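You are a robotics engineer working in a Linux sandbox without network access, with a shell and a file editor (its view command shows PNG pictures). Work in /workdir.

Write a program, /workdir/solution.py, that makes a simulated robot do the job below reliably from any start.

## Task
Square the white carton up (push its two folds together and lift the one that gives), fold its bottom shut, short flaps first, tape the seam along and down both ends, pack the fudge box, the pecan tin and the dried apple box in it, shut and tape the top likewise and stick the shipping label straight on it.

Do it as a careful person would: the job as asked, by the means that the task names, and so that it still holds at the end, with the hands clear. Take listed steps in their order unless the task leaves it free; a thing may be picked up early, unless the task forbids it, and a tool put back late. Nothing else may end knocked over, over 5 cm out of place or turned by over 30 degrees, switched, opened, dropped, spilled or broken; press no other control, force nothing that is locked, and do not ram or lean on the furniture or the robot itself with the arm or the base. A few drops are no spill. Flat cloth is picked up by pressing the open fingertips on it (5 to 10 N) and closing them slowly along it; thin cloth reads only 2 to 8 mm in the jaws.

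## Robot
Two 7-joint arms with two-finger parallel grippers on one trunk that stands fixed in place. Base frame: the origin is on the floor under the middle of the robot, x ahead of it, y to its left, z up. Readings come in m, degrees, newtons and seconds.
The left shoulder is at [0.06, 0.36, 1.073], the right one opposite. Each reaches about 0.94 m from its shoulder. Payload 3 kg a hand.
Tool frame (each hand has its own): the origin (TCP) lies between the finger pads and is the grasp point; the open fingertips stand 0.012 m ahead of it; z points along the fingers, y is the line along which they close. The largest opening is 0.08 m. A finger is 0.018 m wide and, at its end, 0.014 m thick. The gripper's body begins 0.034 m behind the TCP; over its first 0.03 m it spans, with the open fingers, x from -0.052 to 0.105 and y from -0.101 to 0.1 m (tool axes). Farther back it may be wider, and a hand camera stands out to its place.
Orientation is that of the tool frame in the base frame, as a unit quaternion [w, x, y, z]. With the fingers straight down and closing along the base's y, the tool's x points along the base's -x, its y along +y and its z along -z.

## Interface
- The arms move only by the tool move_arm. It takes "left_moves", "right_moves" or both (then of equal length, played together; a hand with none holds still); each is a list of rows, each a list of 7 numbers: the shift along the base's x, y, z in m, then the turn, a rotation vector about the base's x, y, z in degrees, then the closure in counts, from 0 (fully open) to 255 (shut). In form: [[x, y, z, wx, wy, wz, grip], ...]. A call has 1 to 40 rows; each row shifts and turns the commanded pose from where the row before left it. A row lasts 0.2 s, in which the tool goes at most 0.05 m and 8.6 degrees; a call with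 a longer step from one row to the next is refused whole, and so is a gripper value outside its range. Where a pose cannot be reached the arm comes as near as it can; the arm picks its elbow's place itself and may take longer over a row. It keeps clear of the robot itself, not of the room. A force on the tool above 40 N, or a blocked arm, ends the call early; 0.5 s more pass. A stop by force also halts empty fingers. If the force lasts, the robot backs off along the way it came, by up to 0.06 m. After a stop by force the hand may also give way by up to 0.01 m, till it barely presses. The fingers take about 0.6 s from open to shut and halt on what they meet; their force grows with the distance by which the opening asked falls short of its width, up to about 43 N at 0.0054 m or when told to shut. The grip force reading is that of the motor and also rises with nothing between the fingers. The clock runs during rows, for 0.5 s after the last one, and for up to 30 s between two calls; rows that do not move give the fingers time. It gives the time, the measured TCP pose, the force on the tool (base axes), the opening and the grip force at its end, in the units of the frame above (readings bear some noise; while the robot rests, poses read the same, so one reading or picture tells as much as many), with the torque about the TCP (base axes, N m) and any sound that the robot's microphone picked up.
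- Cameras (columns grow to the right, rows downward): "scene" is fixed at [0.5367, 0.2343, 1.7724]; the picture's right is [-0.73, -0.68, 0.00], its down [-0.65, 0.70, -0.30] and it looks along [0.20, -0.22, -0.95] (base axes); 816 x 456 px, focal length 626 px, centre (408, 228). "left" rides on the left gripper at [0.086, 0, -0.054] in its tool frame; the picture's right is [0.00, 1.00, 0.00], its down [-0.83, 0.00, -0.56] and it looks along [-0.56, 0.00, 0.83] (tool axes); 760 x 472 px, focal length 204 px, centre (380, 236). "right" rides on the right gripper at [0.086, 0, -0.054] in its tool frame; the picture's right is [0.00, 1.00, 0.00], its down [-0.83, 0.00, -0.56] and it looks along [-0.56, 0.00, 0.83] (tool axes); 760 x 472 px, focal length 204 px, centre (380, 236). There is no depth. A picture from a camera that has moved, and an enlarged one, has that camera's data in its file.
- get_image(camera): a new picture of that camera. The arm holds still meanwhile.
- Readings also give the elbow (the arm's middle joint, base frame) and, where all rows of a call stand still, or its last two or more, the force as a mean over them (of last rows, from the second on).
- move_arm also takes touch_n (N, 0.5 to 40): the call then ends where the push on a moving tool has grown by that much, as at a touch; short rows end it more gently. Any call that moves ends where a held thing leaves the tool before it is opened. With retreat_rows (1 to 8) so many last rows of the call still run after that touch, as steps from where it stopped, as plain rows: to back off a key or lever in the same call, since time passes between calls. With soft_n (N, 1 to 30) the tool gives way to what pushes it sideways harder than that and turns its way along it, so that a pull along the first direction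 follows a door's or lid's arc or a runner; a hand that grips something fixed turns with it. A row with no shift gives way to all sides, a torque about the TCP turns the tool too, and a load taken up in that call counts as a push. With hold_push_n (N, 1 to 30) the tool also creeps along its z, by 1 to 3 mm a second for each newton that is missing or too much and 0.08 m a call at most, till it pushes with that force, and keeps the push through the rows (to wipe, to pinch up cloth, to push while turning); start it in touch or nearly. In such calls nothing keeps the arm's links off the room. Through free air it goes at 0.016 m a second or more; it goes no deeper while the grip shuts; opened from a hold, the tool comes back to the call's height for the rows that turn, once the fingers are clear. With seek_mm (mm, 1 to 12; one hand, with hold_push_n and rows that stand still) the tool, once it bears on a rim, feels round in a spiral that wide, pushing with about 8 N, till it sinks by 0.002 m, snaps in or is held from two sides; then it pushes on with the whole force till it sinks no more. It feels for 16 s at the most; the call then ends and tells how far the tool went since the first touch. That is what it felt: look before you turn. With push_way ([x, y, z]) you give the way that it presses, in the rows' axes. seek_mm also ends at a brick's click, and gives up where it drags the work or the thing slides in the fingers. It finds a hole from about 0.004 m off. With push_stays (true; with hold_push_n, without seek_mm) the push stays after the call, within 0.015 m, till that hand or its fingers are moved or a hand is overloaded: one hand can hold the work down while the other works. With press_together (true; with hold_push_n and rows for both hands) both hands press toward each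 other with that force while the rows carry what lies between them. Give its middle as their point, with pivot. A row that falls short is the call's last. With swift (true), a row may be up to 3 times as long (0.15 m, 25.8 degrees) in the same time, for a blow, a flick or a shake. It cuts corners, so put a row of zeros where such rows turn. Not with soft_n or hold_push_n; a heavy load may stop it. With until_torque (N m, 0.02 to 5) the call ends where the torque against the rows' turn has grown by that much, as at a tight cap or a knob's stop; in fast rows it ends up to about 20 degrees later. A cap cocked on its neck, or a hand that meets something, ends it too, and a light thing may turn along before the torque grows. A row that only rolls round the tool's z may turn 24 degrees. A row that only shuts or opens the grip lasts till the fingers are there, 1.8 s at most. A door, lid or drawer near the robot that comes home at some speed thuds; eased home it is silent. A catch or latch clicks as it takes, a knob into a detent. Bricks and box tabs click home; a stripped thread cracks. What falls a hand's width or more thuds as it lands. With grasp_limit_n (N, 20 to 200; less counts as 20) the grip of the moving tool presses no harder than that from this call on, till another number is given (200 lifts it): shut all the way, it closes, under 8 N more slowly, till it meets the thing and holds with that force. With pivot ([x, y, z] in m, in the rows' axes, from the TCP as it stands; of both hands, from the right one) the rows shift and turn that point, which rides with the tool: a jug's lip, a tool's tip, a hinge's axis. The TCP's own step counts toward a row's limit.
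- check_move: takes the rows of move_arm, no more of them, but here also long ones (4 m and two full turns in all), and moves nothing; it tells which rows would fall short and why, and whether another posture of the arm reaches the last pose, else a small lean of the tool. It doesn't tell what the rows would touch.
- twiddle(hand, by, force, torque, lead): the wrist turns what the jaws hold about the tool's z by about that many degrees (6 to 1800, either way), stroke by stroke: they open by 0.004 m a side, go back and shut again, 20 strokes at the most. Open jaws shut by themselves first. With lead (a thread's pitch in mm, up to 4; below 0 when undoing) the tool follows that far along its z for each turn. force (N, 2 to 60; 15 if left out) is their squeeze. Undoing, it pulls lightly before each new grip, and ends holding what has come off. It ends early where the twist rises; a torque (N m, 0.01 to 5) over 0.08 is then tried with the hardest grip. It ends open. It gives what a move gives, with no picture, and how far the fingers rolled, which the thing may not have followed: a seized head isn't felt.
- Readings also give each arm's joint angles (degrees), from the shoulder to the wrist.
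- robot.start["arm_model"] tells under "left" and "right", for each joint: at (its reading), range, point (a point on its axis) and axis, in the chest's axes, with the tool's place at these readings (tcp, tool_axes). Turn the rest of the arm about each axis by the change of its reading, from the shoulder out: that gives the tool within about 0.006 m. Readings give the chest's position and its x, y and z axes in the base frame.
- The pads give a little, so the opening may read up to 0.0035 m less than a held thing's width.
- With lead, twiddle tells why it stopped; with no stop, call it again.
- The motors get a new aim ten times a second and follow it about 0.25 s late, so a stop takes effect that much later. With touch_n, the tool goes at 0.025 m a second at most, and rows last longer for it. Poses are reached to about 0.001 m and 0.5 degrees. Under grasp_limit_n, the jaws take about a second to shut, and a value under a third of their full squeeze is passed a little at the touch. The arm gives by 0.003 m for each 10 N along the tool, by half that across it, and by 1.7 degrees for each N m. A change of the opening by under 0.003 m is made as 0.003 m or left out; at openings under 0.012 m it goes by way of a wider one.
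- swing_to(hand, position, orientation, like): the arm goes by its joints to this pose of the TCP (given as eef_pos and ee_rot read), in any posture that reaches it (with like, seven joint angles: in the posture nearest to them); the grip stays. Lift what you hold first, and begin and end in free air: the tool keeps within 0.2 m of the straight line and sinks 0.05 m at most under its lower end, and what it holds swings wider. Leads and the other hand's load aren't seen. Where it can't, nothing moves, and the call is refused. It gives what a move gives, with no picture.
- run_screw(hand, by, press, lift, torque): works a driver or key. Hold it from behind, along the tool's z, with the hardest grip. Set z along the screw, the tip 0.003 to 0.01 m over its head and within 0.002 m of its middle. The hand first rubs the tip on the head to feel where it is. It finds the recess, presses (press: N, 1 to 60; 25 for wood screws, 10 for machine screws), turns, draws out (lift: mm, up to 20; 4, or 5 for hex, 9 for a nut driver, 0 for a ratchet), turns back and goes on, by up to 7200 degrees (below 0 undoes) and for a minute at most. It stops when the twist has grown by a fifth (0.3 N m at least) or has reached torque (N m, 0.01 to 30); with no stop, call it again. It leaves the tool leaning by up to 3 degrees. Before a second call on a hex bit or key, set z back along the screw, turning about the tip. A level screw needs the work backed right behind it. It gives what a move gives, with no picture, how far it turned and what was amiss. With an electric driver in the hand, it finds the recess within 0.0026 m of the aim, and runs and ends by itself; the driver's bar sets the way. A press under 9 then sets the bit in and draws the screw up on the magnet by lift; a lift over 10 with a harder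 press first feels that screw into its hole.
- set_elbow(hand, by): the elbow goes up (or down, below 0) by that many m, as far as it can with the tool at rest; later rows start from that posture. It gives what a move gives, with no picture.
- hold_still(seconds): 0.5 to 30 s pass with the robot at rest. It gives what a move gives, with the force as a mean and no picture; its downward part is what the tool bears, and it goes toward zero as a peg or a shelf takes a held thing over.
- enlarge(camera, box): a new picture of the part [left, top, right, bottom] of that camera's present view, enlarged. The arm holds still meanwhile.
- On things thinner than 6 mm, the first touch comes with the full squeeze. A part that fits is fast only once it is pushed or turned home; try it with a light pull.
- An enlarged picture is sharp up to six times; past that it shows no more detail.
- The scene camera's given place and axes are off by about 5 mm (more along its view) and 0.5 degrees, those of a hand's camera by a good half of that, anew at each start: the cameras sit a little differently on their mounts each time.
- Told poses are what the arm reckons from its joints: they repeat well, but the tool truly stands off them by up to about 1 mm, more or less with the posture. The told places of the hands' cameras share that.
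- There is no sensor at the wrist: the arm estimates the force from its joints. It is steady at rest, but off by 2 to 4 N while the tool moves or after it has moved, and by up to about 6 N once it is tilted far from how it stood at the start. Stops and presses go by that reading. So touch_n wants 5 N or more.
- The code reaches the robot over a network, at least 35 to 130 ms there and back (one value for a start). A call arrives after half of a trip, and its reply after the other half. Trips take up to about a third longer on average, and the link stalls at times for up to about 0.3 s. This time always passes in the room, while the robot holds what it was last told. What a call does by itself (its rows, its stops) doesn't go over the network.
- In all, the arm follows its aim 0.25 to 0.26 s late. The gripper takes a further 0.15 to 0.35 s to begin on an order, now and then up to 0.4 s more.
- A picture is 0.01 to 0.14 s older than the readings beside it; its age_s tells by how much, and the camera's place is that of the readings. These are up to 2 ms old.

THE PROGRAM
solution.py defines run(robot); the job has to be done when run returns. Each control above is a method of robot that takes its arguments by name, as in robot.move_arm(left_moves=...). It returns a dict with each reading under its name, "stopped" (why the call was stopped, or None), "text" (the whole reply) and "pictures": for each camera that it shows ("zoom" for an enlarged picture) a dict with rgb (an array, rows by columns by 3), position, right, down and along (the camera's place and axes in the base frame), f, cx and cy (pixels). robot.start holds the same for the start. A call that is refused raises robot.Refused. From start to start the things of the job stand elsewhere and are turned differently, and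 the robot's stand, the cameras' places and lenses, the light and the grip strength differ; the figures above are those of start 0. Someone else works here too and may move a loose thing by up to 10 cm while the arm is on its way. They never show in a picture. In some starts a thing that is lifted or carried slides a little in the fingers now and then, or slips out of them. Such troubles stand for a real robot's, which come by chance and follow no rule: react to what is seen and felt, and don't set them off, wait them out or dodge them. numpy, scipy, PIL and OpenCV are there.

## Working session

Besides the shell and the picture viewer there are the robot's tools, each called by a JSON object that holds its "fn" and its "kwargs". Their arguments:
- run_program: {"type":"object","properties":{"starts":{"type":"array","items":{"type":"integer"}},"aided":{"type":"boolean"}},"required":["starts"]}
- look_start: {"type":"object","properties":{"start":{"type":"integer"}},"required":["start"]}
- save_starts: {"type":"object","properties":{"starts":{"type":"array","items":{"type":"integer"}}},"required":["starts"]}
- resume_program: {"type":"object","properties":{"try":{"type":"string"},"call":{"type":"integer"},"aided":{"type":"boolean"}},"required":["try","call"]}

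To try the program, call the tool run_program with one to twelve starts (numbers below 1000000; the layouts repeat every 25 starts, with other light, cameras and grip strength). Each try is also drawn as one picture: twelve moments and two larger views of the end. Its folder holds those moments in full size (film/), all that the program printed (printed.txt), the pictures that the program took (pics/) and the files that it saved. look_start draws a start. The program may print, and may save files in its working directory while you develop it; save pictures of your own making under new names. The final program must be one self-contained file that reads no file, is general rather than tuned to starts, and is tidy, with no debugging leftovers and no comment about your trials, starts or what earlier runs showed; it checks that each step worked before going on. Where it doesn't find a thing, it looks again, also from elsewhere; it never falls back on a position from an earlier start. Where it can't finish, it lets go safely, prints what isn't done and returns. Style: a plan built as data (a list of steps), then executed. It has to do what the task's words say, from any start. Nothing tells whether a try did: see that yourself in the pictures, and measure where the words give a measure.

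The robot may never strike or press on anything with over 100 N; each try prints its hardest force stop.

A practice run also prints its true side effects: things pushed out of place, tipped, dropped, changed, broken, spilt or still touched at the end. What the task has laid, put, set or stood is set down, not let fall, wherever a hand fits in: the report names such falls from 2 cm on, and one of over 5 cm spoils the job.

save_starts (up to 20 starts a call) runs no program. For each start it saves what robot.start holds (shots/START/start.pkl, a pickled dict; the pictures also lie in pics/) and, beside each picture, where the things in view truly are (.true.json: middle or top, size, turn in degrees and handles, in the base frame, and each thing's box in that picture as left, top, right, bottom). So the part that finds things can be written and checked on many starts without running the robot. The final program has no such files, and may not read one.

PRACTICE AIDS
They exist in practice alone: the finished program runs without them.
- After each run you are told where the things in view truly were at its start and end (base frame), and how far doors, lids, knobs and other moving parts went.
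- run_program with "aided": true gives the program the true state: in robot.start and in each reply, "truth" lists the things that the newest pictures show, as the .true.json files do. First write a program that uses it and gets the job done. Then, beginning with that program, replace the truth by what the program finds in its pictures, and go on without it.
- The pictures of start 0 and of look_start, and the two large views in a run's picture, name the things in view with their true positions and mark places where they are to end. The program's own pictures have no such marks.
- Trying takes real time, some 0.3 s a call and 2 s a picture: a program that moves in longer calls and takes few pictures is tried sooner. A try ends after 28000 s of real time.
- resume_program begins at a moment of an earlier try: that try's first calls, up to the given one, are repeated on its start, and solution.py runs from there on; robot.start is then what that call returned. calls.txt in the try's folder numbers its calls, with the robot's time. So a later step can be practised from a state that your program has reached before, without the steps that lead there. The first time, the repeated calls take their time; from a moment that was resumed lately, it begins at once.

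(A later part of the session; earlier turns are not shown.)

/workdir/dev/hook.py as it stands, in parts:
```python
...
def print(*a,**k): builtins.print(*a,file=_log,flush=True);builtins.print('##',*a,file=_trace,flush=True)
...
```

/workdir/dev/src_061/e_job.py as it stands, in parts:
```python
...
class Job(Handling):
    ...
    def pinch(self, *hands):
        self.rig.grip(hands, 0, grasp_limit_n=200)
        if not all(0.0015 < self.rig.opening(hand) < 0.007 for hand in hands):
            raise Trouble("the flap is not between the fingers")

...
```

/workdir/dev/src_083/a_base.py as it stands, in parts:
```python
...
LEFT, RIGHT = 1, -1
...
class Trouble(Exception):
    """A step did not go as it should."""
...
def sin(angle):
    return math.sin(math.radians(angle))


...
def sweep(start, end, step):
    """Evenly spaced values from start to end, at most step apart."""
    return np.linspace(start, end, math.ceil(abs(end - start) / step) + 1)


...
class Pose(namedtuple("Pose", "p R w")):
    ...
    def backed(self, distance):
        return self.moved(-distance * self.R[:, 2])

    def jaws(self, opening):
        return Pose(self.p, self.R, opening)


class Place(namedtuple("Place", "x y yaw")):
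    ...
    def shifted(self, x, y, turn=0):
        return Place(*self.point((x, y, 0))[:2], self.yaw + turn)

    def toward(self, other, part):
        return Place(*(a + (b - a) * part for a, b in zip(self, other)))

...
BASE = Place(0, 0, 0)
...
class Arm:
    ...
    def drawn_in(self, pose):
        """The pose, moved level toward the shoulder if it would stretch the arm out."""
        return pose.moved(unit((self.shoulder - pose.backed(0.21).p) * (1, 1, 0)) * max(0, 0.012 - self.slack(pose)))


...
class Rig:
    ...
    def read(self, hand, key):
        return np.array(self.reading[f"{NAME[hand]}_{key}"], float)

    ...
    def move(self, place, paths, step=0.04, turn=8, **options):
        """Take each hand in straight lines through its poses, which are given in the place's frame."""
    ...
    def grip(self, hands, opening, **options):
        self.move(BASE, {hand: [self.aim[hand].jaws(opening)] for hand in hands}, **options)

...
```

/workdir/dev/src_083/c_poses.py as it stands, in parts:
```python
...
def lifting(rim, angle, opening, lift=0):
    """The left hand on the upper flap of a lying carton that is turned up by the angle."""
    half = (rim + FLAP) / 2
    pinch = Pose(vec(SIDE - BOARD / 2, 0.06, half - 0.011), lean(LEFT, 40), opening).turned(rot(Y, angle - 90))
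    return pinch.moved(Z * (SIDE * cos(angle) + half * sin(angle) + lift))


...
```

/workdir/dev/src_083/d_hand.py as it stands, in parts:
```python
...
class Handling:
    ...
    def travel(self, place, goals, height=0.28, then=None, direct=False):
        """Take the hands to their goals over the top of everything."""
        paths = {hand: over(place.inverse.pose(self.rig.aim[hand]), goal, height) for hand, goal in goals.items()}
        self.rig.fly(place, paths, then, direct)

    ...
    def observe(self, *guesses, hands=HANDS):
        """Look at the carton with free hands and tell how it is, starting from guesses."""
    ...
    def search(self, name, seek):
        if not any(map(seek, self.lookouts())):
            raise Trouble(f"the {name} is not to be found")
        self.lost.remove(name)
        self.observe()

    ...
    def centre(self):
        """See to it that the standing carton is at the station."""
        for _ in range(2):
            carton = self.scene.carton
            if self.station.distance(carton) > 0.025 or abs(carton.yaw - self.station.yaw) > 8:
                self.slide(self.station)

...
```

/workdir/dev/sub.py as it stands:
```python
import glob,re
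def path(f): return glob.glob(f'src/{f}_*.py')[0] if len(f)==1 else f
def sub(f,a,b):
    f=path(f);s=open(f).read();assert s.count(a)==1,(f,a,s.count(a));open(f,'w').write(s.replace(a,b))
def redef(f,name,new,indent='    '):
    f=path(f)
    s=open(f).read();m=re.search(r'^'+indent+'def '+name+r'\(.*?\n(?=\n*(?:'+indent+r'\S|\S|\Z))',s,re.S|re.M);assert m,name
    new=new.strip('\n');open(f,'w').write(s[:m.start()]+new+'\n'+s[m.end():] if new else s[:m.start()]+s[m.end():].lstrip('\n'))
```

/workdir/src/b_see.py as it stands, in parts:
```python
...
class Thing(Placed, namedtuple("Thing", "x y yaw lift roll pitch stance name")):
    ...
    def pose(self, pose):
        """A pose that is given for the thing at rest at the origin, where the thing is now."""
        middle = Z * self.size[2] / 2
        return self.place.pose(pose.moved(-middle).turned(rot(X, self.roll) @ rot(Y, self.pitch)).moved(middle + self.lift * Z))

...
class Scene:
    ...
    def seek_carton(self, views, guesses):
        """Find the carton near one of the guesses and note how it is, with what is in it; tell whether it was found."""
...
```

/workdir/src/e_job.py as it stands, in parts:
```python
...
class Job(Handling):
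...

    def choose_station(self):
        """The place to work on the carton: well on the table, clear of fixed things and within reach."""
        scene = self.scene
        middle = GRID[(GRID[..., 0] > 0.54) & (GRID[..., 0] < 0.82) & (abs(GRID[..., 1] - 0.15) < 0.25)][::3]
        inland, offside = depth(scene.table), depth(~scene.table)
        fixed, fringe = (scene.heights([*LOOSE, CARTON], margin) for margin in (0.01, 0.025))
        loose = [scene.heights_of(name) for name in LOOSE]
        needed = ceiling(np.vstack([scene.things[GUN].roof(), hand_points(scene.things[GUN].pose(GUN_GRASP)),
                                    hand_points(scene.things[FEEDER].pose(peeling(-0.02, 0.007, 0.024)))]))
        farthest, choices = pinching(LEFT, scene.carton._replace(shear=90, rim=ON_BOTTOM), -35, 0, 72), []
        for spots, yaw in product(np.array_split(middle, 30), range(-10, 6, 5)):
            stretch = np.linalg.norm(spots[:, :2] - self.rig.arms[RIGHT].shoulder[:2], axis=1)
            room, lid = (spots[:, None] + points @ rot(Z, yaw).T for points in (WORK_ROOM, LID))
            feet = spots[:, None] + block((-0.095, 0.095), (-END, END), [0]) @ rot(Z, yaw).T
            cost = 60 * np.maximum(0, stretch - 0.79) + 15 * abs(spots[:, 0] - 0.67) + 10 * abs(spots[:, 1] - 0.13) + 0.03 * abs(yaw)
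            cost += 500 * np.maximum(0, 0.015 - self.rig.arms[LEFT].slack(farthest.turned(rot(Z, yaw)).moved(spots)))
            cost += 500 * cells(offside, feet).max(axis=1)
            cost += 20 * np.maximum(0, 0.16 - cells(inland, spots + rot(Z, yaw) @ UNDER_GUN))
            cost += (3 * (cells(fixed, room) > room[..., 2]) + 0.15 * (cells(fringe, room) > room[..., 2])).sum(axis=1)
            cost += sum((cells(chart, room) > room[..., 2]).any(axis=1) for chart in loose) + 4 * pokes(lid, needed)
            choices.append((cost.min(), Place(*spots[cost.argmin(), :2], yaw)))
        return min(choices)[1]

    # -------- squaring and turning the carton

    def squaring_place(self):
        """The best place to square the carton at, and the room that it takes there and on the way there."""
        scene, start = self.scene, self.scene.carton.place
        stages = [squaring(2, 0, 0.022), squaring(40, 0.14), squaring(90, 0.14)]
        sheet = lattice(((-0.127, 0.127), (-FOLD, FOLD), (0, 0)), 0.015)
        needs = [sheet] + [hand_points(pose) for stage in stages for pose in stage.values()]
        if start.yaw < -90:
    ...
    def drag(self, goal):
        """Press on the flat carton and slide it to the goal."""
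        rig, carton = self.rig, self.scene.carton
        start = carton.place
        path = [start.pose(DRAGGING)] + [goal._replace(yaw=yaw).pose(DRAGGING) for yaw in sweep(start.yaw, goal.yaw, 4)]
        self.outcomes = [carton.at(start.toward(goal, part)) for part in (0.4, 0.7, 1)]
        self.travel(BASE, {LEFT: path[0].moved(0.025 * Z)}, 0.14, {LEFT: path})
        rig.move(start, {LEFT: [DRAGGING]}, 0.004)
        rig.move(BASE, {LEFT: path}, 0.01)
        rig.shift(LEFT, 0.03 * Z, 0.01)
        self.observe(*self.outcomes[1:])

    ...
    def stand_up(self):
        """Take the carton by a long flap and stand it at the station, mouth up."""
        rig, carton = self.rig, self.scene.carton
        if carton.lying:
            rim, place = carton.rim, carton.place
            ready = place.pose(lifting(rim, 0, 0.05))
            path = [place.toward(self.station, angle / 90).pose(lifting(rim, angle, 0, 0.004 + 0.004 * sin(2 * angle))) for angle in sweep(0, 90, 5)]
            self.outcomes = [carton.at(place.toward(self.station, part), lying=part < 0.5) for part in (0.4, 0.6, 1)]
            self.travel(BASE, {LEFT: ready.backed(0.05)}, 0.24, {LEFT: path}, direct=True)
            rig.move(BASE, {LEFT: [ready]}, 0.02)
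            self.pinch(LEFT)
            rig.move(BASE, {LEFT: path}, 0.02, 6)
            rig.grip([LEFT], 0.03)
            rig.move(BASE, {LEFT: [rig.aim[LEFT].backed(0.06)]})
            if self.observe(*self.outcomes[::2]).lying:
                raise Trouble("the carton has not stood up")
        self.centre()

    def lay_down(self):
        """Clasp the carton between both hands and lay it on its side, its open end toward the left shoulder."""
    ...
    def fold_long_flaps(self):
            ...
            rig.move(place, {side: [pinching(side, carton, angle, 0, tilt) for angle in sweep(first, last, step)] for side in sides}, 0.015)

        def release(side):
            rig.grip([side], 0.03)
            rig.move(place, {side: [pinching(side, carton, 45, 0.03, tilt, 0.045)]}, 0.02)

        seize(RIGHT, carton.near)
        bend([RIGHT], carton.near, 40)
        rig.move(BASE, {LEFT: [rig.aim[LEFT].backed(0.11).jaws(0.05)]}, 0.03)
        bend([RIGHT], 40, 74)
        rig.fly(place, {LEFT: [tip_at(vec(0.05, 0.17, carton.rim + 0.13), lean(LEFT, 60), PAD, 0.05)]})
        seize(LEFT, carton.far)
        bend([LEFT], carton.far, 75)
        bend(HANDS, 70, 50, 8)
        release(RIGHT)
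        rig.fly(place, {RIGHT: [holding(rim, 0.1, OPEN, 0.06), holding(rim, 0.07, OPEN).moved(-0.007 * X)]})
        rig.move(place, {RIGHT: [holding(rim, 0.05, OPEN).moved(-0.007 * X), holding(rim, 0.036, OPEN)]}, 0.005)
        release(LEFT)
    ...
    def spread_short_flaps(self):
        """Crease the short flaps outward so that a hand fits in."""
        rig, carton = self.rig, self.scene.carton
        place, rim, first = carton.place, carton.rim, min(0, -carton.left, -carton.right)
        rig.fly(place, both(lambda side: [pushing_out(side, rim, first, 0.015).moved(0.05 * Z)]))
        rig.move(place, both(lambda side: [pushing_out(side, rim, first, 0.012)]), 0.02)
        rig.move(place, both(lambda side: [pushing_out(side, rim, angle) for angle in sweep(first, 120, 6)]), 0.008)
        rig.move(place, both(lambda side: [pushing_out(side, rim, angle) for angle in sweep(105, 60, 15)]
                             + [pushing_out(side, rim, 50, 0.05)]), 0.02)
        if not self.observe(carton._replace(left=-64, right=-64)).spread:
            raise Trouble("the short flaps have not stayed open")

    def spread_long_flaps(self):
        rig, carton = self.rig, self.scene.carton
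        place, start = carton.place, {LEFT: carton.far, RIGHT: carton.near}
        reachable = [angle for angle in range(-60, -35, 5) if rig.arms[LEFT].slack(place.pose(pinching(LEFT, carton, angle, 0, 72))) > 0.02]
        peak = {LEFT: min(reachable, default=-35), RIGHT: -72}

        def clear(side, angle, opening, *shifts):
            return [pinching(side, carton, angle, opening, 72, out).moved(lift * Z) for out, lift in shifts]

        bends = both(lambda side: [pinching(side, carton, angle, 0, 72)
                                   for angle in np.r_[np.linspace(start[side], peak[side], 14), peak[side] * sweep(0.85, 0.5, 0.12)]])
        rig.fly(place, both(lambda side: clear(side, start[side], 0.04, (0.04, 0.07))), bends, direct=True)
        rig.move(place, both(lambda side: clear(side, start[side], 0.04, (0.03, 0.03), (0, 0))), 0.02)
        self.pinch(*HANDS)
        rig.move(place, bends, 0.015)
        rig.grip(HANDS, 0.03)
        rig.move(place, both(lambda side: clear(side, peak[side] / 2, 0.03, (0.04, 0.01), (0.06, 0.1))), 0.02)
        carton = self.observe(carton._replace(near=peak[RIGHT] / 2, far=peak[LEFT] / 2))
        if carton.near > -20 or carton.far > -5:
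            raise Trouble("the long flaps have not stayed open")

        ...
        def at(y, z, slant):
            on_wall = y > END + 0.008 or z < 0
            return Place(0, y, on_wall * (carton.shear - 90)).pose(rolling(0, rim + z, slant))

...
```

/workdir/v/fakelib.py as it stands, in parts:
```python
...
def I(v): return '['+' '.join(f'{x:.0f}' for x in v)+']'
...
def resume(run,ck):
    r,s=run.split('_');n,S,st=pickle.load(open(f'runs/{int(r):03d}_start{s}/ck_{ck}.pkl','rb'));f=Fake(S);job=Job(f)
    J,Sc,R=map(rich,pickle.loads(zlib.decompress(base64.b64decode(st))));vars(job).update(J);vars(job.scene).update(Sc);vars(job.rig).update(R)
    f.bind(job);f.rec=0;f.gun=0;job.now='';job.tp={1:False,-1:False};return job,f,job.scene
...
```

```bash
cd /workdir; python3 - <<'E'
exec(open('dev/sub.py').read())
sub('e','''        rig.move(BASE, {LEFT: [rig.aim[LEFT].backed(0.11).jaws(0.05)]}, 0.03)
''','''        rig.move(BASE, {LEFT: [rig.arms[LEFT].drawn_in(rig.aim[LEFT].backed(0.11)).jaws(0.05)]}, 0.03)
''')
sub('e','''        rig, carton = self.rig, self.scene.carton
        if max(carton.near, carton.far) > 25 and''','''        self.centre()
        rig, carton = self.rig, self.scene.carton
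        if max(carton.near, carton.far) > 25 and''')
sub('e','''        """Crease the short flaps outward so that a hand fits in."""
''','''        """Crease the short flaps outward so that a hand fits in."""
        self.centre()
''')
sub('e','''    def spread_long_flaps(self):
''','''    def spread_long_flaps(self):
        self.centre()
''')
sub('e','''                raise Trouble("the carton has not stood up")
        self.centre()
''','''                raise Trouble("the carton has not stood up")
''')
E
sed -n '/def stand_up/,/def lay_down/p' src/e_job.py; sed -n '70,200p' v/fakelib.py; cat v/fake.py fake.sh; cat dev/fake_more.py
```

```text
    def stand_up(self):
        """Take the carton by a long flap and stand it at the station, mouth up."""
        rig, carton = self.rig, self.scene.carton
        if carton.lying:
            rim, place = carton.rim, carton.place
            ready = place.pose(lifting(rim, 0, 0.05))
            path = [place.toward(self.station, angle / 90).pose(lifting(rim, angle, 0, 0.004 + 0.004 * sin(2 * angle))) for angle in sweep(0, 90, 5)]
            self.outcomes = [carton.at(place.toward(self.station, part), lying=part < 0.5) for part in (0.4, 0.6, 1)]
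            self.travel(BASE, {LEFT: ready.backed(0.05)}, 0.24, {LEFT: path}, direct=True)
            rig.move(BASE, {LEFT: [ready]}, 0.02)
            self.pinch(LEFT)
            rig.move(BASE, {LEFT: path}, 0.02, 6)
            rig.grip([LEFT], 0.03)
            rig.move(BASE, {LEFT: [rig.aim[LEFT].backed(0.06)]})
            if self.observe(*self.outcomes[::2]).lying:
                raise Trouble("the carton has not stood up")

    def lay_down(self):
def setup(s):
    places,carton,table,clutter,S=L[s];f=Fake(S);job=Job(f);f.bind(job);sc=job.scene
    sc.things={k:Thing.flat(k,Place(*v)) for k,v in places.items()};sc.carton=Carton(*carton);sc.carton=sc.carton if sc.carton.shear<90 else sc.carton._replace(shear=2,yaw=sc.carton.yaw-180)
    sc.table=table;sc.clutter=clutter;f.rec=0;f.gun=0;job.now='';next(job.lookouts());job.station=job.choose_station();return job,f,sc
def I(v): return '['+' '.join(f'{x:.0f}' for x in v)+']'
def upto(job,a,b):
    f=job.rig.robot
    for i,st in list(enumerate(PLAN))[a:b]:
        f.notes={};n=job.now=st.action.__name__;job.tp={1:False,-1:False};f.gun=n=='tape_half';st.action(job,*st.arguments)
import zlib,base64
def rich(x):
    if isinstance(x,tuple) and x and isinstance(x[0],str) and x[0][0]=='@': return globals()[x[0][1:]](*x[1])
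    if isinstance(x,dict): return {k:rich(v) for k,v in x.items()}
    return x
def resume(run,ck):
    r,s=run.split('_');n,S,st=pickle.load(open(f'runs/{int(r):03d}_start{s}/ck_{ck}.pkl','rb'));f=Fake(S);job=Job(f)
    J,Sc,R=map(rich,pickle.loads(zlib.decompress(base64.b64decode(st))));vars(job).update(J);vars(job.scene).update(Sc);vars(job.rig).update(R)
    f.bind(job);f.rec=0;f.gun=0;job.now='';job.tp={1:False,-1:False};return job,f,job.scene
def chartpic(job,extra=()):
    sc=job.scene;h=sc.heights(margin=0);im=np.dstack([sc.table*90+(h>0)*100,np.clip(h*1400,0,255),np.clip(h*1400,0,255)+(ceiling(job.station.point(WORK_ROOM))<.06)*(h==0)*120]).astype(np.uint8)
    for p in extra: im[footprint(p)]=(0,255,0)
    return cv2.resize(np.ascontiguousarray(im[::-1,::-1]),None,fx=2,fy=2,interpolation=0)
exec(open('v/fakelib.py').read())
cv2.setNumThreads(1)
tiles=[];allp=[]
for s in eval(os.environ.get('S','range(25)')):
    places,carton,table,clutter,S=L[s];f=Fake(S);job=Job(f);f.bind(job);sc=job.scene;t0=time.time()
    sc.things={k:Thing.flat(k,Place(*v)) for k,v in places.items()};sc.carton=Carton(*carton);sc.carton=sc.carton if sc.carton.shear<90 else sc.carton._replace(shear=2,yaw=sc.carton.yaw-180);sc.table=table;sc.clutter=clutter;f.rec=0;f.gun=0
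    im=np.zeros(GRID.shape,np.uint8);im[table]=(90,30,30);im[clutter]=(120,120,60)
    def draw(col):
        for b in sc.bodies(): m=footprint(b);im[m&(depth(m)<.008)]=col
    draw((150,150,150));sw=[]
    next(job.lookouts());job.station=job.choose_station()
    print(s,'station',np.array(job.station),'D',round(job.station.distance((.06,-.36)),3))
    for i,st in enumerate(PLAN[1:],1):
        f.notes={};n=job.now=st.action.__name__;job.tp={1:False,-1:False}
        if 'mess' in globals(): mess(job,i,n,st)
        before=dict(sc.things);f.rec=n in('fold_short_flaps','fold_long_flaps','spin','lay_down','spread_flaps');f.gun=n=='tape_half'
        try: st.action(job,*st.arguments)
        except Exception as e: print('  ',i,n,'EXC',repr(e) if isinstance(e,Trouble) else traceback.format_exc()[-400:]);break
        mv=[k[:5] for k in sc.things if sc.things[k].place.distance(before[k])>.001 and not(n=='pack' and k==st.arguments[0])]
        sw+=[f'{i}{k[2]}' for k in f.notes if k in('swl','swr')];f.notes={k:v for k,v in f.notes.items() if k not in('swl','swr') or VERB}
        if f.notes or mv: print('  ',i,n,mv or '',str(f.notes or '').replace('array',''))
        if n=='spin' and i<10: draw((0,255,0))
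    print('   t',round(f.t),round(time.time()-t0),'swings',*sw)
    t=np.ascontiguousarray(im[30:190,70:360][::-1,::-1]);cv2.putText(t,str(s),(3,14),0,.5,(255,255,255));tiles.append(t);allp+=f.pts
tiles+=[tiles[0]*0]*(-len(tiles)%5)
Image.fromarray(np.vstack([np.hstack(tiles[i:i+5]) for i in range(0,len(tiles),5)])).save(os.environ.get('O','v/a.png'))
if VERB:
    p=np.vstack(allp)
    for y in np.arange(.28,-.3,-.02): print(f'{y:5.2f}',' '.join((lambda m:f'{p[m,2].min()*1000:3.0f}' if m.any() else '  .')((abs(p[:,0]-x)<=.01)&(abs(p[:,1]-y)<=.01)) for x in np.arange(-.22,.22,.02)))
#!/bin/bash
export OMP_NUM_THREADS=1 OPENBLAS_NUM_THREADS=1
L=${1:-range(25)}
S="list($L)[::2]" timeout 570 python3 -u - < v/fake.py > v/o1.txt 2>&1 &
O=v/b.png S="list($L)[1::2]" timeout 570 python3 -u - < v/fake.py > v/o2.txt 2>&1; wait; cat v/o1.txt v/o2.txt | grep -vE "(return_gun|clear_table|spin) \[[^{]*$" | cut -c1-200cat: dev/fake_more.py: No such file or directory
```

```bash
cd /workdir; python3 - <<'E'
exec(open('dev/sub.py').read())
redef('e','stand_up','''    def stand_up(self):
        """Take the carton by a long flap and stand it at the station, mouth up."""
        rig, carton = self.rig, self.scene.carton
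        if not carton.lying:
            return
        rim, place = carton.rim, carton.place
        ready = place.pose(lifting(rim, 0, 0.05))
        path = [place.toward(self.station, angle / 90).pose(lifting(rim, angle, 0, 0.004 + 0.004 * sin(2 * angle))) for angle in sweep(0, 90, 5)]
        self.outcomes = [carton.at(place.toward(self.station, part), lying=part < 0.5) for part in (0.4, 0.6, 1)]
        self.travel(BASE, {LEFT: ready.backed(0.05)}, 0.24, {LEFT: path}, direct=True)
        rig.move(BASE, {LEFT: [ready]}, 0.02)
        self.pinch(LEFT)
        rig.move(BASE, {LEFT: path}, 0.02, 6)
        rig.grip([LEFT], 0.03)
        rig.move(BASE, {LEFT: [rig.aim[LEFT].backed(0.06)]})
        if self.observe(*self.outcomes[::2]).lying:
            raise Trouble("the carton has not stood up")
''')
E
sed -n '/def square_up/,/def lay_down/p' src/e_job.py | tail -26
cat > dev/fake_more.py <<'E'
def mess(job,i,n,st):
    if os.environ.get('P') and n in('fold_short_flaps','tape_half','spin','lay_down','spread_short_flaps','spread_long_flaps','pack','lay_label'):
        sc=job.scene;sc.seek_carton(None,[sc.carton.at(job.station.shifted(*eval(os.environ['P'])))])
E
P="(.022,.008,7.5)" ./fake.sh > /tmp/fake.out; grep "station\|jump\|miss\|EXC" /tmp/fake.out | cut -c1-190
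```

```text
        rig.move(squared, {LEFT: reach_in}, 0.02)
        rig.move(squared, {LEFT: fold_in}, 0.007)
        rig.move(squared, {LEFT: [locking(angle) for angle in sweep(105, 30, 15)] + [locking(30, 0.04)]}, 0.02)
        rig.move(squared, {RIGHT: [tip_at(vec(0, -0.125, 0.175), lean(RIGHT, 20), PAD, 0.07)]}, 0.01)
        if self.observe(carton.at(squared, shear=85, left=50)).shear < SQUARE:
            raise Trouble("the carton has not stayed square")

    def stand_up(self):
        """Take the carton by a long flap and stand it at the station, mouth up."""
        rig, carton = self.rig, self.scene.carton
        if not carton.lying:
            return
        rim, place = carton.rim, carton.place
        ready = place.pose(lifting(rim, 0, 0.05))
        path = [place.toward(self.station, angle / 90).pose(lifting(rim, angle, 0, 0.004 + 0.004 * sin(2 * angle))) for angle in sweep(0, 90, 5)]
        self.outcomes = [carton.at(place.toward(self.station, part), lying=part < 0.5) for part in (0.4, 0.6, 1)]
        self.travel(BASE, {LEFT: ready.backed(0.05)}, 0.24, {LEFT: path}, direct=True)
        rig.move(BASE, {LEFT: [ready]}, 0.02)
        self.pinch(LEFT)
        rig.move(BASE, {LEFT: path}, 0.02, 6)
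        rig.grip([LEFT], 0.03)
        rig.move(BASE, {LEFT: [rig.aim[LEFT].backed(0.06)]})
        if self.observe(*self.outcomes[::2]).lying:
            raise Trouble("the carton has not stood up")

    def lay_down(self):
0 station [0.675 0.125 0.   ] D 0.783
   5 fold_long_flaps  {'missr': [0.015, '[13 51 6 84 90 82 117] 0.091', 'fold_long_flaps:22']}
2 station [0.6  0.17 0.  ] D 0.757
4 station [0.67 0.13 0.  ] D 0.782
   5 fold_long_flaps  {'missr': [0.014, '[13 51 6 84 90 82 117] 0.095', 'fold_long_flaps:22']}
6 station [0.655 0.16  0.   ] D 0.79
   5 fold_long_flaps  {'missr': [0.011, '[14 51 10 85 90 78 117] 0.099', 'fold_long_flaps:22']}
   20 tape_half  {'hitr': [0.009, ([0.805, 0.019, 0.072]), 'roll_tape:29<tape_half:8'], 'jumpl': [39.745, '[47 7 -48 135 162 27 -123]', 'roll_tape:31<tape_half:8']}
8 station [0.665 0.135 0.   ] D 0.782
   5 fold_long_flaps  {'missr': [0.012, '[13 51 7 85 90 81 117] 0.098', 'fold_long_flaps:22']}
10 station [0.675 0.125 0.   ] D 0.783
   5 fold_long_flaps  {'missr': [0.016, '[13 51 6 84 90 82 117] 0.091', 'fold_long_flaps:22']}
12 station [ 0.665  0.06  -5.   ] D 0.736
   20 tape_half  {'jumpl': [36.061, '[53 9 -38 123 162 23 -106]', 'roll_tape:19<tape_half:8']}
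14 station [  0.635   0.045 -10.   ] D 0.703
16 station [ 0.65   0.165 -5.   ] D 0.79
18 station [0.67 0.19 0.  ] D 0.821
   5 fold_long_flaps  {'missr': [0.022, '[17 54 9 77 90 76 117] 0.078', 'fold_long_flaps:22']}
   17 fold_long_flaps  {'missr': [0.009, '[16 63 8 72 90 78 117] 0.061', 'fold_long_flaps:22']}
   20 tape_half  {'jumpl': [35.516, '[47 11 -48 130 162 22 -126]', 'roll_tape:31<tape_half:8']}
20 station [ 0.605  0.36  -5.   ] D 0.903
   5 fold_long_flaps  {'missr': [0.008, '[21 62 31 71 90 50 117] 0.062', 'fold_long_flaps:22']}
   11 spread_short_flaps  {'missr': [0.011, '[65 79 -75 35 90 80 117] -0.009', 'spread_short_flaps:5']}
22 station [0.62  0.195 0.   ] D 0.788
24 station [0.66 0.14 0.  ] D 0.781
   5 fold_long_flaps  {'missr': [0.01, '[13 50 8 85 90 81 117] 0.101', 'fold_long_flaps:22']}
1 station [0.685 0.145 0.   ] D 0.804
   5 fold_long_flaps  {'missr': [0.023, '[15 54 5 78 90 81 117] 0.079', 'fold_long_flaps:22']}
   17 fold_long_flaps  {'missr': [0.01, '[14 63 5 73 90 83 117] 0.061', 'fold_long_flaps:22']}
3 station [ 0.64  0.13 -5.  ] D 0.759
   20 tape_half  {'jumpl': [45.465, '[43 7 -40 133 162 24 -127]', 'roll_tape:31<tape_half:8']}
5 station [0.685 0.115 0.   ] D 0.785
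   5 fold_long_flaps  {'missr': [0.019, '[13 52 5 82 90 83 117] 0.085', 'fold_long_flaps:22']}
   17 fold_long_flaps  {'missr': [0.005, '[14 62 2 75 90 86 117] 0.069', 'fold_long_flaps:22']}
   20 tape_half  {'jumpl': [36.648, '[51 9 -40 124 162 23 -106]', 'roll_tape:19<tape_half:8']}
7 station [0.655 0.205 0.   ] D 0.821
   5 fold_long_flaps  {'missr': [0.017, '[15 54 14 81 90 73 117] 0.082', 'fold_long_flaps:22']}
   17 fold_long_flaps  {'missr': [0.004, '[17 63 10 74 90 76 117] 0.068', 'fold_long_flaps:22']}
9 station [ 0.66   0.125 -5.   ] D 0.772
   20 tape_half  {'jumpl': [41.945, '[35 10 -32 129 162 23 -126]', 'roll_tape:31<tape_half:8']}
11 station [0.69 0.11 0.  ] D 0.786
   5 fold_long_flaps  {'jumpr': [37.171, '[14 53 2 79 90 85 117]', 'fold_long_flaps:22'], 'missr': [0.021, '[14 53 2 79 90 85 117] 0.084', 'fold_long_flaps:22']}
   17 fold_long_flaps  {'missr': [0.007, '[13 62 1 74 90 87 117] 0.066', 'fold_long_flaps:22']}
   20 tape_half  {'jumpl': [74.481, '[53 10 -42 122 162 23 -104]', 'roll_tape:19<tape_half:8']}
13 station [0.68 0.18 0.  ] D 0.822
   5 fold_long_flaps  {'missr': [0.025, '[16 55 8 76 90 78 117] 0.072', 'fold_long_flaps:22']}
   17 fold_long_flaps  {'missr': [0.013, '[16 64 8 71 90 79 117] 0.055', 'fold_long_flaps:22']}
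15 station [ 0.66  0.14 -5.  ] D 0.781
17 station [0.595 0.22  0.   ] D 0.789
19 station [0.67 0.13 0.  ] D 0.782
   5 fold_long_flaps  {'missr': [0.014, '[13 51 6 84 90 82 117] 0.094', 'fold_long_flaps:22']}
21 station [ 0.64  0.13 -5.  ] D 0.759
23 station [ 0.65   0.105 -5.   ] D 0.751
```

```bash
cd /workdir; python3 - <<'E'
exec(open('dev/sub.py').read())
sub('e','range(-10, 6, 5)','(-10, -5, 0)')
E
cat > v/t.py <<'E'
exec(open('v/fakelib.py').read())
import collections
D=collections.defaultdict(list)
for d in sorted(glob.glob('runs/0[78]*/ck_1.pkl')):
    r,s=d[5:-9].split('_start');job,f,sc=resume(f'{r}_{s}',1);st=job.station
    D[int(s)%25].append(I(np.array(st)*(1000,1000,1)))
    if st.yaw>0: print(d,np.array(st),np.array(job.choose_station()))
for k in sorted(D): print(k,*D[k][:6])
E
python3 v/t.py
```

```text
runs/071_start1010/ck_1.pkl [0.675 0.125 5.   ] [ 0.655  0.1   -5.   ]
runs/072_start1110/ck_1.pkl [0.675 0.125 5.   ] [  0.64   0.07 -10.  ]
runs/072_start1117/ck_1.pkl [0.595 0.22  5.   ] [0.585 0.23  0.   ]
runs/073_start156/ck_1.pkl [0.66  0.185 5.   ] [0.665 0.195 0.   ]
runs/073_start160/ck_1.pkl [0.68 0.12 5.  ] [ 0.655  0.1   -5.   ]
runs/076_start168/ck_1.pkl [0.68  0.225 5.   ] [0.675 0.23  0.   ]
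runs/078_start185/ck_1.pkl [0.675 0.125 5.   ] [ 0.655  0.1   -5.   ]
runs/079_start193/ck_1.pkl [0.68  0.225 5.   ] [0.68  0.225 0.   ]
runs/082_start218/ck_1.pkl [0.68 0.21 5.  ] [0.68  0.225 0.   ]
runs/084_start311/ck_1.pkl [0.705 0.095 5.   ] [0.695 0.06  0.   ]
0 [670 130 0]
1 [670 145 0] [670 145 0] [670 145 0] [660 140 -5] [660 140 -5]
2 [615 185 -5] [600 170 0] [620 180 -5] [600 170 0]
3 [625 130 0] [625 130 0] [625 130 0] [630 125 -5] [630 125 -5]
4 [675 125 0] [675 125 0]
5 [675 125 0] [670 130 0] [675 125 0]
6 [665 195 0] [665 195 0] [660 185 5] [665 195 0] [665 195 0]
7 [635 180 0] [645 185 0]
8 [665 135 0] [665 135 0]
9 [665 135 0] [670 130 0]
10 [675 125 5] [675 125 5] [680 120 5] [675 125 5]
11 [690 95 0] [690 110 0] [705 95 5]
12 [665 60 -5] [665 60 -5] [665 75 -5] [685 115 0] [665 75 -5]
13 [675 170 0] [680 180 0] [675 170 0]
14 [635 105 0] [625 100 0] [625 100 0] [680 120 0]
15 [650 165 -5] [650 165 -5] [650 165 -5] [650 165 -5] [650 165 -5]
16 [655 160 0] [655 160 -5] [655 160 -5]
17 [595 220 0] [595 220 5] [595 220 0] [590 225 0]
18 [680 225 5] [680 225 5] [680 210 5]
19 [670 130 0] [670 130 0]
20 [590 360 0] [590 360 0] [600 335 -5] [585 365 0] [600 350 -5]
21 [640 130 -5] [640 130 -5] [640 130 -5] [640 130 -5]
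22 [620 195 -5] [615 200 -5]
23 [635 105 -10] [635 105 -10] [635 105 -10] [635 105 -10]
24 [660 140 0] [660 140 0] [660 140 0]
```

```bash
cd /workdir; cat > v/t.py <<'E'
exec(open('v/fakelib.py').read())
import textwrap
src=open('src/e_job.py').read();b=src[src.index('    def choose_station'):src.index('    # -------- squaring and')]
exec(textwrap.dedent(b.replace('(-10, -5, 0)','(-10,-5,0,5)').replace('return min(choices)[1]','return [(round(c,1),I(np.array(p)*(1000,1000,1))) for y in (-10,-5,0,5) for c,p in [min(x for x in choices if x[1].yaw==y)]]')))
for r in '71_1010 72_1110 72_1117 73_156 76_168 82_218 84_311'.split():
    job,f,sc=resume(r,1);print(r,*[f'{c} {p}' for c,p in choose_station(job)])
E
python3 v/t.py
```

```text
71_1010 2.7 [640 70 -10] 2.4 [655 100 -5] 2.7 [665 105 0] 2.4 [680 120 5]
72_1110 2.7 [640 70 -10] 2.8 [650 90 -5] 2.8 [670 130 0] 2.4 [680 120 5]
72_1117 11.1 [630 95 -10] 5.9 [595 220 -5] 2.3 [585 230 0] 2.4 [595 220 5]
73_156 28.4 [640 175 -10] 13.7 [655 190 -5] 4.1 [665 195 0] 4.4 [660 185 5]
76_168 42.0 [630 200 -10] 27.2 [655 190 -5] 13.2 [675 230 0] 6.1 [680 225 5]
82_218 41.4 [635 195 -10] 26.7 [655 190 -5] 12.6 [680 225 0] 5.4 [680 210 5]
84_311 34.6 [705 95 -10] 17.3 [695 75 -5] 4.5 [695 60 0] 4.5 [705 95 5]
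```

```bash
cd /workdir; python3 - <<'E'
exec(open('dev/sub.py').read())
sub('e','(-10, -5, 0)','range(-10, 6, 5)')
import glob,re
R=[]
for f in sorted(glob.glob('runs/0[78]*/trace.txt')):
    L=open(f).read().split('\n');c=None;n=0
    for l in L:
        if l.startswith('##     carton'): c=l[14:45]
        if "long flaps @" in l: n=0;go='fold' in l
        if 'fold_long_flaps' in l and l[0]!='#':
            m=re.search(r'\|r p.*?w([\d.]+) F\[(.*?)\] q\[(.*?)\]',l)
            if m and float(m[1])<6 and '|l' not in l:
                n+=1
                if n==3: R.append((int(m[3].split()[6]),f[5:-10],c,m[2],m[3],l[m.end():][:80]))
R.sort(reverse=True)
for r in R[:14]: print(*r)
print(len(R))
E
```

```text
119 076_start168 100 [0.689 0.229 8.202] [87 -1  1 -2 2 20 58 8 71 90 76 119  
118 084_start311 113 [0.714 0.101 9.547] [87 -1  0 0 3 14 54 -0 76 88 90 118  
118 082_start218 363 [0.679 0.217 4.87 ] [93 -33 -4 -2 5 -1 69 39 76 68 59 118  
118 082_start218 112 [0.686 0.213 8.455] [87 -1  -2 2 3 17 56 10 74 88 76 118  
118 079_start193 110 [0.687 0.227 9.252] [87 -1  -1 -1 4 19 57 8 72 89 77 118  
118 079_start188 83 [0.682 0.184 2.824] [87 -1 - 0 0 9 -1 54 32 86 78 63 118  
118 079_start187 58 [0.688 0.113 2.824] [87 -1 - -1 -1 10 -10 52 34 91 73 67 118  
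118 078_start186 106 [0.692 0.112 3.08 ] [87 -1  -6 2 10 -12 53 36 91 72 65 118  
118 078_start185 64 [0.682 0.128 8.746] [87 -1 - -3 -1 11 11 51 8 83 85 83 118  
118 078_start185 324 [0.671 0.129 4.359] [93 -32 -2 -2 7 -21 71 52 90 53 53 118  
118 076_start168 330 [0.676 0.233 6.17 ] [93 -32 -1 -4 2 11 65 23 72 82 68 118  
118 073_start160 295 [0.679 0.119 4.87 ] [93 -32 -0 4 3 -16 68 44 86 58 61 118  
118 073_start156 120 [0.667 0.186 7.73 ] [87 -1  -2 0 11 12 52 15 82 86 75 118  
118 073_start154 59 [0.681 0.133 4.359] [87 -1 - -4 1 14 9 49 12 87 87 78 118  
137
```

```bash
cd /workdir; P="(.022,-.008,-7.5)" ./fake.sh > /tmp/fake.out; grep -B1 "jump\|miss\|EXC" /tmp/fake.out | grep -v "^--" | cut -c1-190; echo ======; P="(-.02,.012,-7.5)" ./fake.sh > /tmp/fake.out; grep "station\|jump\|miss\|EXC" /tmp/fake.out | grep -B1 "jump\|miss\|EXC" | grep -v "^--"| cut -c1-190
```

```text
0 station [0.675 0.125 0.   ] D 0.783
   12 spread_long_flaps  {'missl': [0.035, '[-19 94 74 27 -5 93 103] -0.009', 'spread_long_flaps:15']}
4 station [0.67 0.13 0.  ] D 0.782
   12 spread_long_flaps  {'missl': [0.027, '[-14 86 40 26 29 96 96] -0.004', 'spread_long_flaps:15']}
6 station [0.655 0.16  0.   ] D 0.79
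   12 spread_long_flaps  {'missl': [0.024, '[-15 86 34 26 35 100 100] -0.004', 'spread_long_flaps:15']}
8 station [0.665 0.135 0.   ] D 0.782
   12 spread_long_flaps  {'missl': [0.021, '[-13 86 37 26 32 97 98] -0.006', 'spread_long_flaps:15']}
10 station [0.675 0.125 0.   ] D 0.783
   12 spread_long_flaps  {'missl': [0.036, '[-18 94 74 27 -5 93 103] -0.009', 'spread_long_flaps:15']}
12 station [ 0.665  0.06  -5.   ] D 0.736
   12 spread_long_flaps  {'missl': [0.057, '[8 84 -25 25 93 103 85] -0.005', 'spread_long_flaps:15']}
   17 fold_long_flaps  {'missl': [0.008, '[-18 93 71 27 10 94 96] -0.011', 'fold_long_flaps:24']}
14 station [  0.635   0.045 -10.   ] D 0.703
   12 spread_long_flaps  {'missl': [0.05, '[-5 86 38 26 31 96 91] -0.006', 'spread_long_flaps:15']}
   17 fold_long_flaps  {'missl': [0.006, '[-16 95 79 27 2 97 97] -0.009', 'fold_long_flaps:24']}
16 station [ 0.65   0.165 -5.   ] D 0.79
   12 spread_long_flaps  {'missl': [0.04, '[-12 84 22 26 44 104 89] -0.006', 'spread_long_flaps:15']}
   17 fold_long_flaps  {'missl': [0.006, '[-27 95 77 27 2 102 96] -0.011', 'fold_long_flaps:24']}
18 station [0.67 0.19 0.  ] D 0.821
   12 spread_long_flaps  {'missl': [0.041, '[-15 84 27 26 41 101 91] -0.006', 'spread_long_flaps:15']}
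   17 fold_long_flaps  {'missl': [0.005, '[-27 89 55 26 24 102 92] -0.008', 'fold_long_flaps:24']}
20 station [ 0.605  0.36  -5.   ] D 0.903
   12 spread_long_flaps  {'missl': [0.048, '[-29 84 30 26 30 116 82] -0.007', 'spread_long_flaps:15'], 'missr': [0.008, '[30 47 28 96 162 33 -54] 0.146', 'spread_long_flaps:15']}
   17 fold_long_flaps  {'missl': [0.043, '[-42 86 65 27 0 116 81] -0.010', 'fold_long_flaps:24']}
24 station [0.66 0.14 0.  ] D 0.781
   12 spread_long_flaps  {'missl': [0.024, '[-18 90 58 27 11 97 104] -0.007', 'spread_long_flaps:15']}
1 station [0.685 0.145 0.   ] D 0.804
   12 spread_long_flaps  {'missl': [0.051, '[-20 94 74 27 -6 93 98] -0.009', 'spread_long_flaps:15']}
   17 fold_long_flaps  {'missl': [0.008, '[-26 95 79 27 1 96 97] -0.012', 'fold_long_flaps:24']}
3 station [ 0.64  0.13 -5.  ] D 0.759
   12 spread_long_flaps  {'missl': [0.019, '[-11 85 30 26 38 102 96] -0.005', 'spread_long_flaps:15']}
5 station [0.685 0.115 0.   ] D 0.785
   12 spread_long_flaps  {'missl': [0.05, '[-17 92 68 27 1 91 97] -0.007', 'spread_long_flaps:15']}
   17 fold_long_flaps  {'missl': [0.005, '[-21 89 54 26 27 96 93] -0.007', 'fold_long_flaps:24']}
7 station [0.655 0.205 0.   ] D 0.821
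   12 spread_long_flaps  {'missl': [0.02, '[-17 85 30 26 37 103 95] -0.006', 'spread_long_flaps:15']}
9 station [ 0.66   0.125 -5.   ] D 0.772
   12 spread_long_flaps  {'missl': [0.05, '[-18 95 77 27 -9 96 97] -0.007', 'spread_long_flaps:15']}
   17 fold_long_flaps  {'missl': [0.009, '[-24 95 79 28 1 98 97] -0.013', 'fold_long_flaps:24']}
11 station [0.69 0.11 0.  ] D 0.786
   12 spread_long_flaps  {'missl': [0.068, '[10 90 -63 25 132 110 87] -0.006', 'spread_long_flaps:15']}
   17 fold_long_flaps  {'missl': [0.008, '[-22 93 72 27 9 94 96] -0.011', 'fold_long_flaps:24']}
13 station [0.68 0.18 0.  ] D 0.822
   12 spread_long_flaps  {'missl': [0.051, '[-23 94 75 27 -7 96 97] -0.009', 'spread_long_flaps:15']}
   17 fold_long_flaps  {'missl': [0.013, '[-30 91 66 32 13 97 94] -0.015', 'fold_long_flaps:24']}
15 station [ 0.66  0.14 -5.  ] D 0.781
   12 spread_long_flaps  {'missl': [0.042, '[-19 94 76 27 -9 97 97] -0.008', 'spread_long_flaps:15']}
   17 fold_long_flaps  {'missl': [0.015, '[-27 93 73 32 6 98 95] -0.016', 'fold_long_flaps:24']}
19 station [0.67 0.13 0.  ] D 0.782
   12 spread_long_flaps  {'missl': [0.027, '[-13 85 34 26 35 97 96] -0.004', 'spread_long_flaps:15']}
21 station [ 0.64  0.13 -5.  ] D 0.759
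   12 spread_long_flaps  {'missl': [0.019, '[-11 85 30 26 38 102 96] -0.005', 'spread_long_flaps:15']}
23 station [ 0.65   0.105 -5.   ] D 0.751
   12 spread_long_flaps  {'missl': [0.028, '[-16 95 76 27 -8 96 103] -0.007', 'spread_long_flaps:15']}
======
20 station [ 0.605  0.36  -5.   ] D 0.903
   12 spread_long_flaps  {'missr': [0.022, '[53 41 6 96 162 33 -26] 0.147', 'spread_long_flaps:15'], 'missl': [0.013, '[-30 84 27 26 31 122 92] -0.006', 'spread_long_flaps:15']}
   17 fold_long_flaps  {'jumpl': [36.013, '[-43 88 53 27 20 121 88]', 'fold_long_flaps:24'], 'missl': [0.008, '[-43 88 53 27 20 121 88] -0.013', 'fold_long_flaps:24']}
9 station [ 0.66   0.125 -5.   ] D 0.772
   12 spread_long_flaps  {'missl': [0.028, '[-9 96 64 8 4 110 103] 0.012', 'spread_long_flaps:15']}
11 station [0.69 0.11 0.  ] D 0.786
   12 spread_long_flaps  {'missl': [0.002, '[-19 96 76 27 -7 97 113] -0.005', 'spread_long_flaps:15']}
13 station [0.68 0.18 0.  ] D 0.822
   12 spread_long_flaps  {'missl': [0.002, '[-25 96 77 27 -9 103 111] -0.005', 'spread_long_flaps:15']}
```

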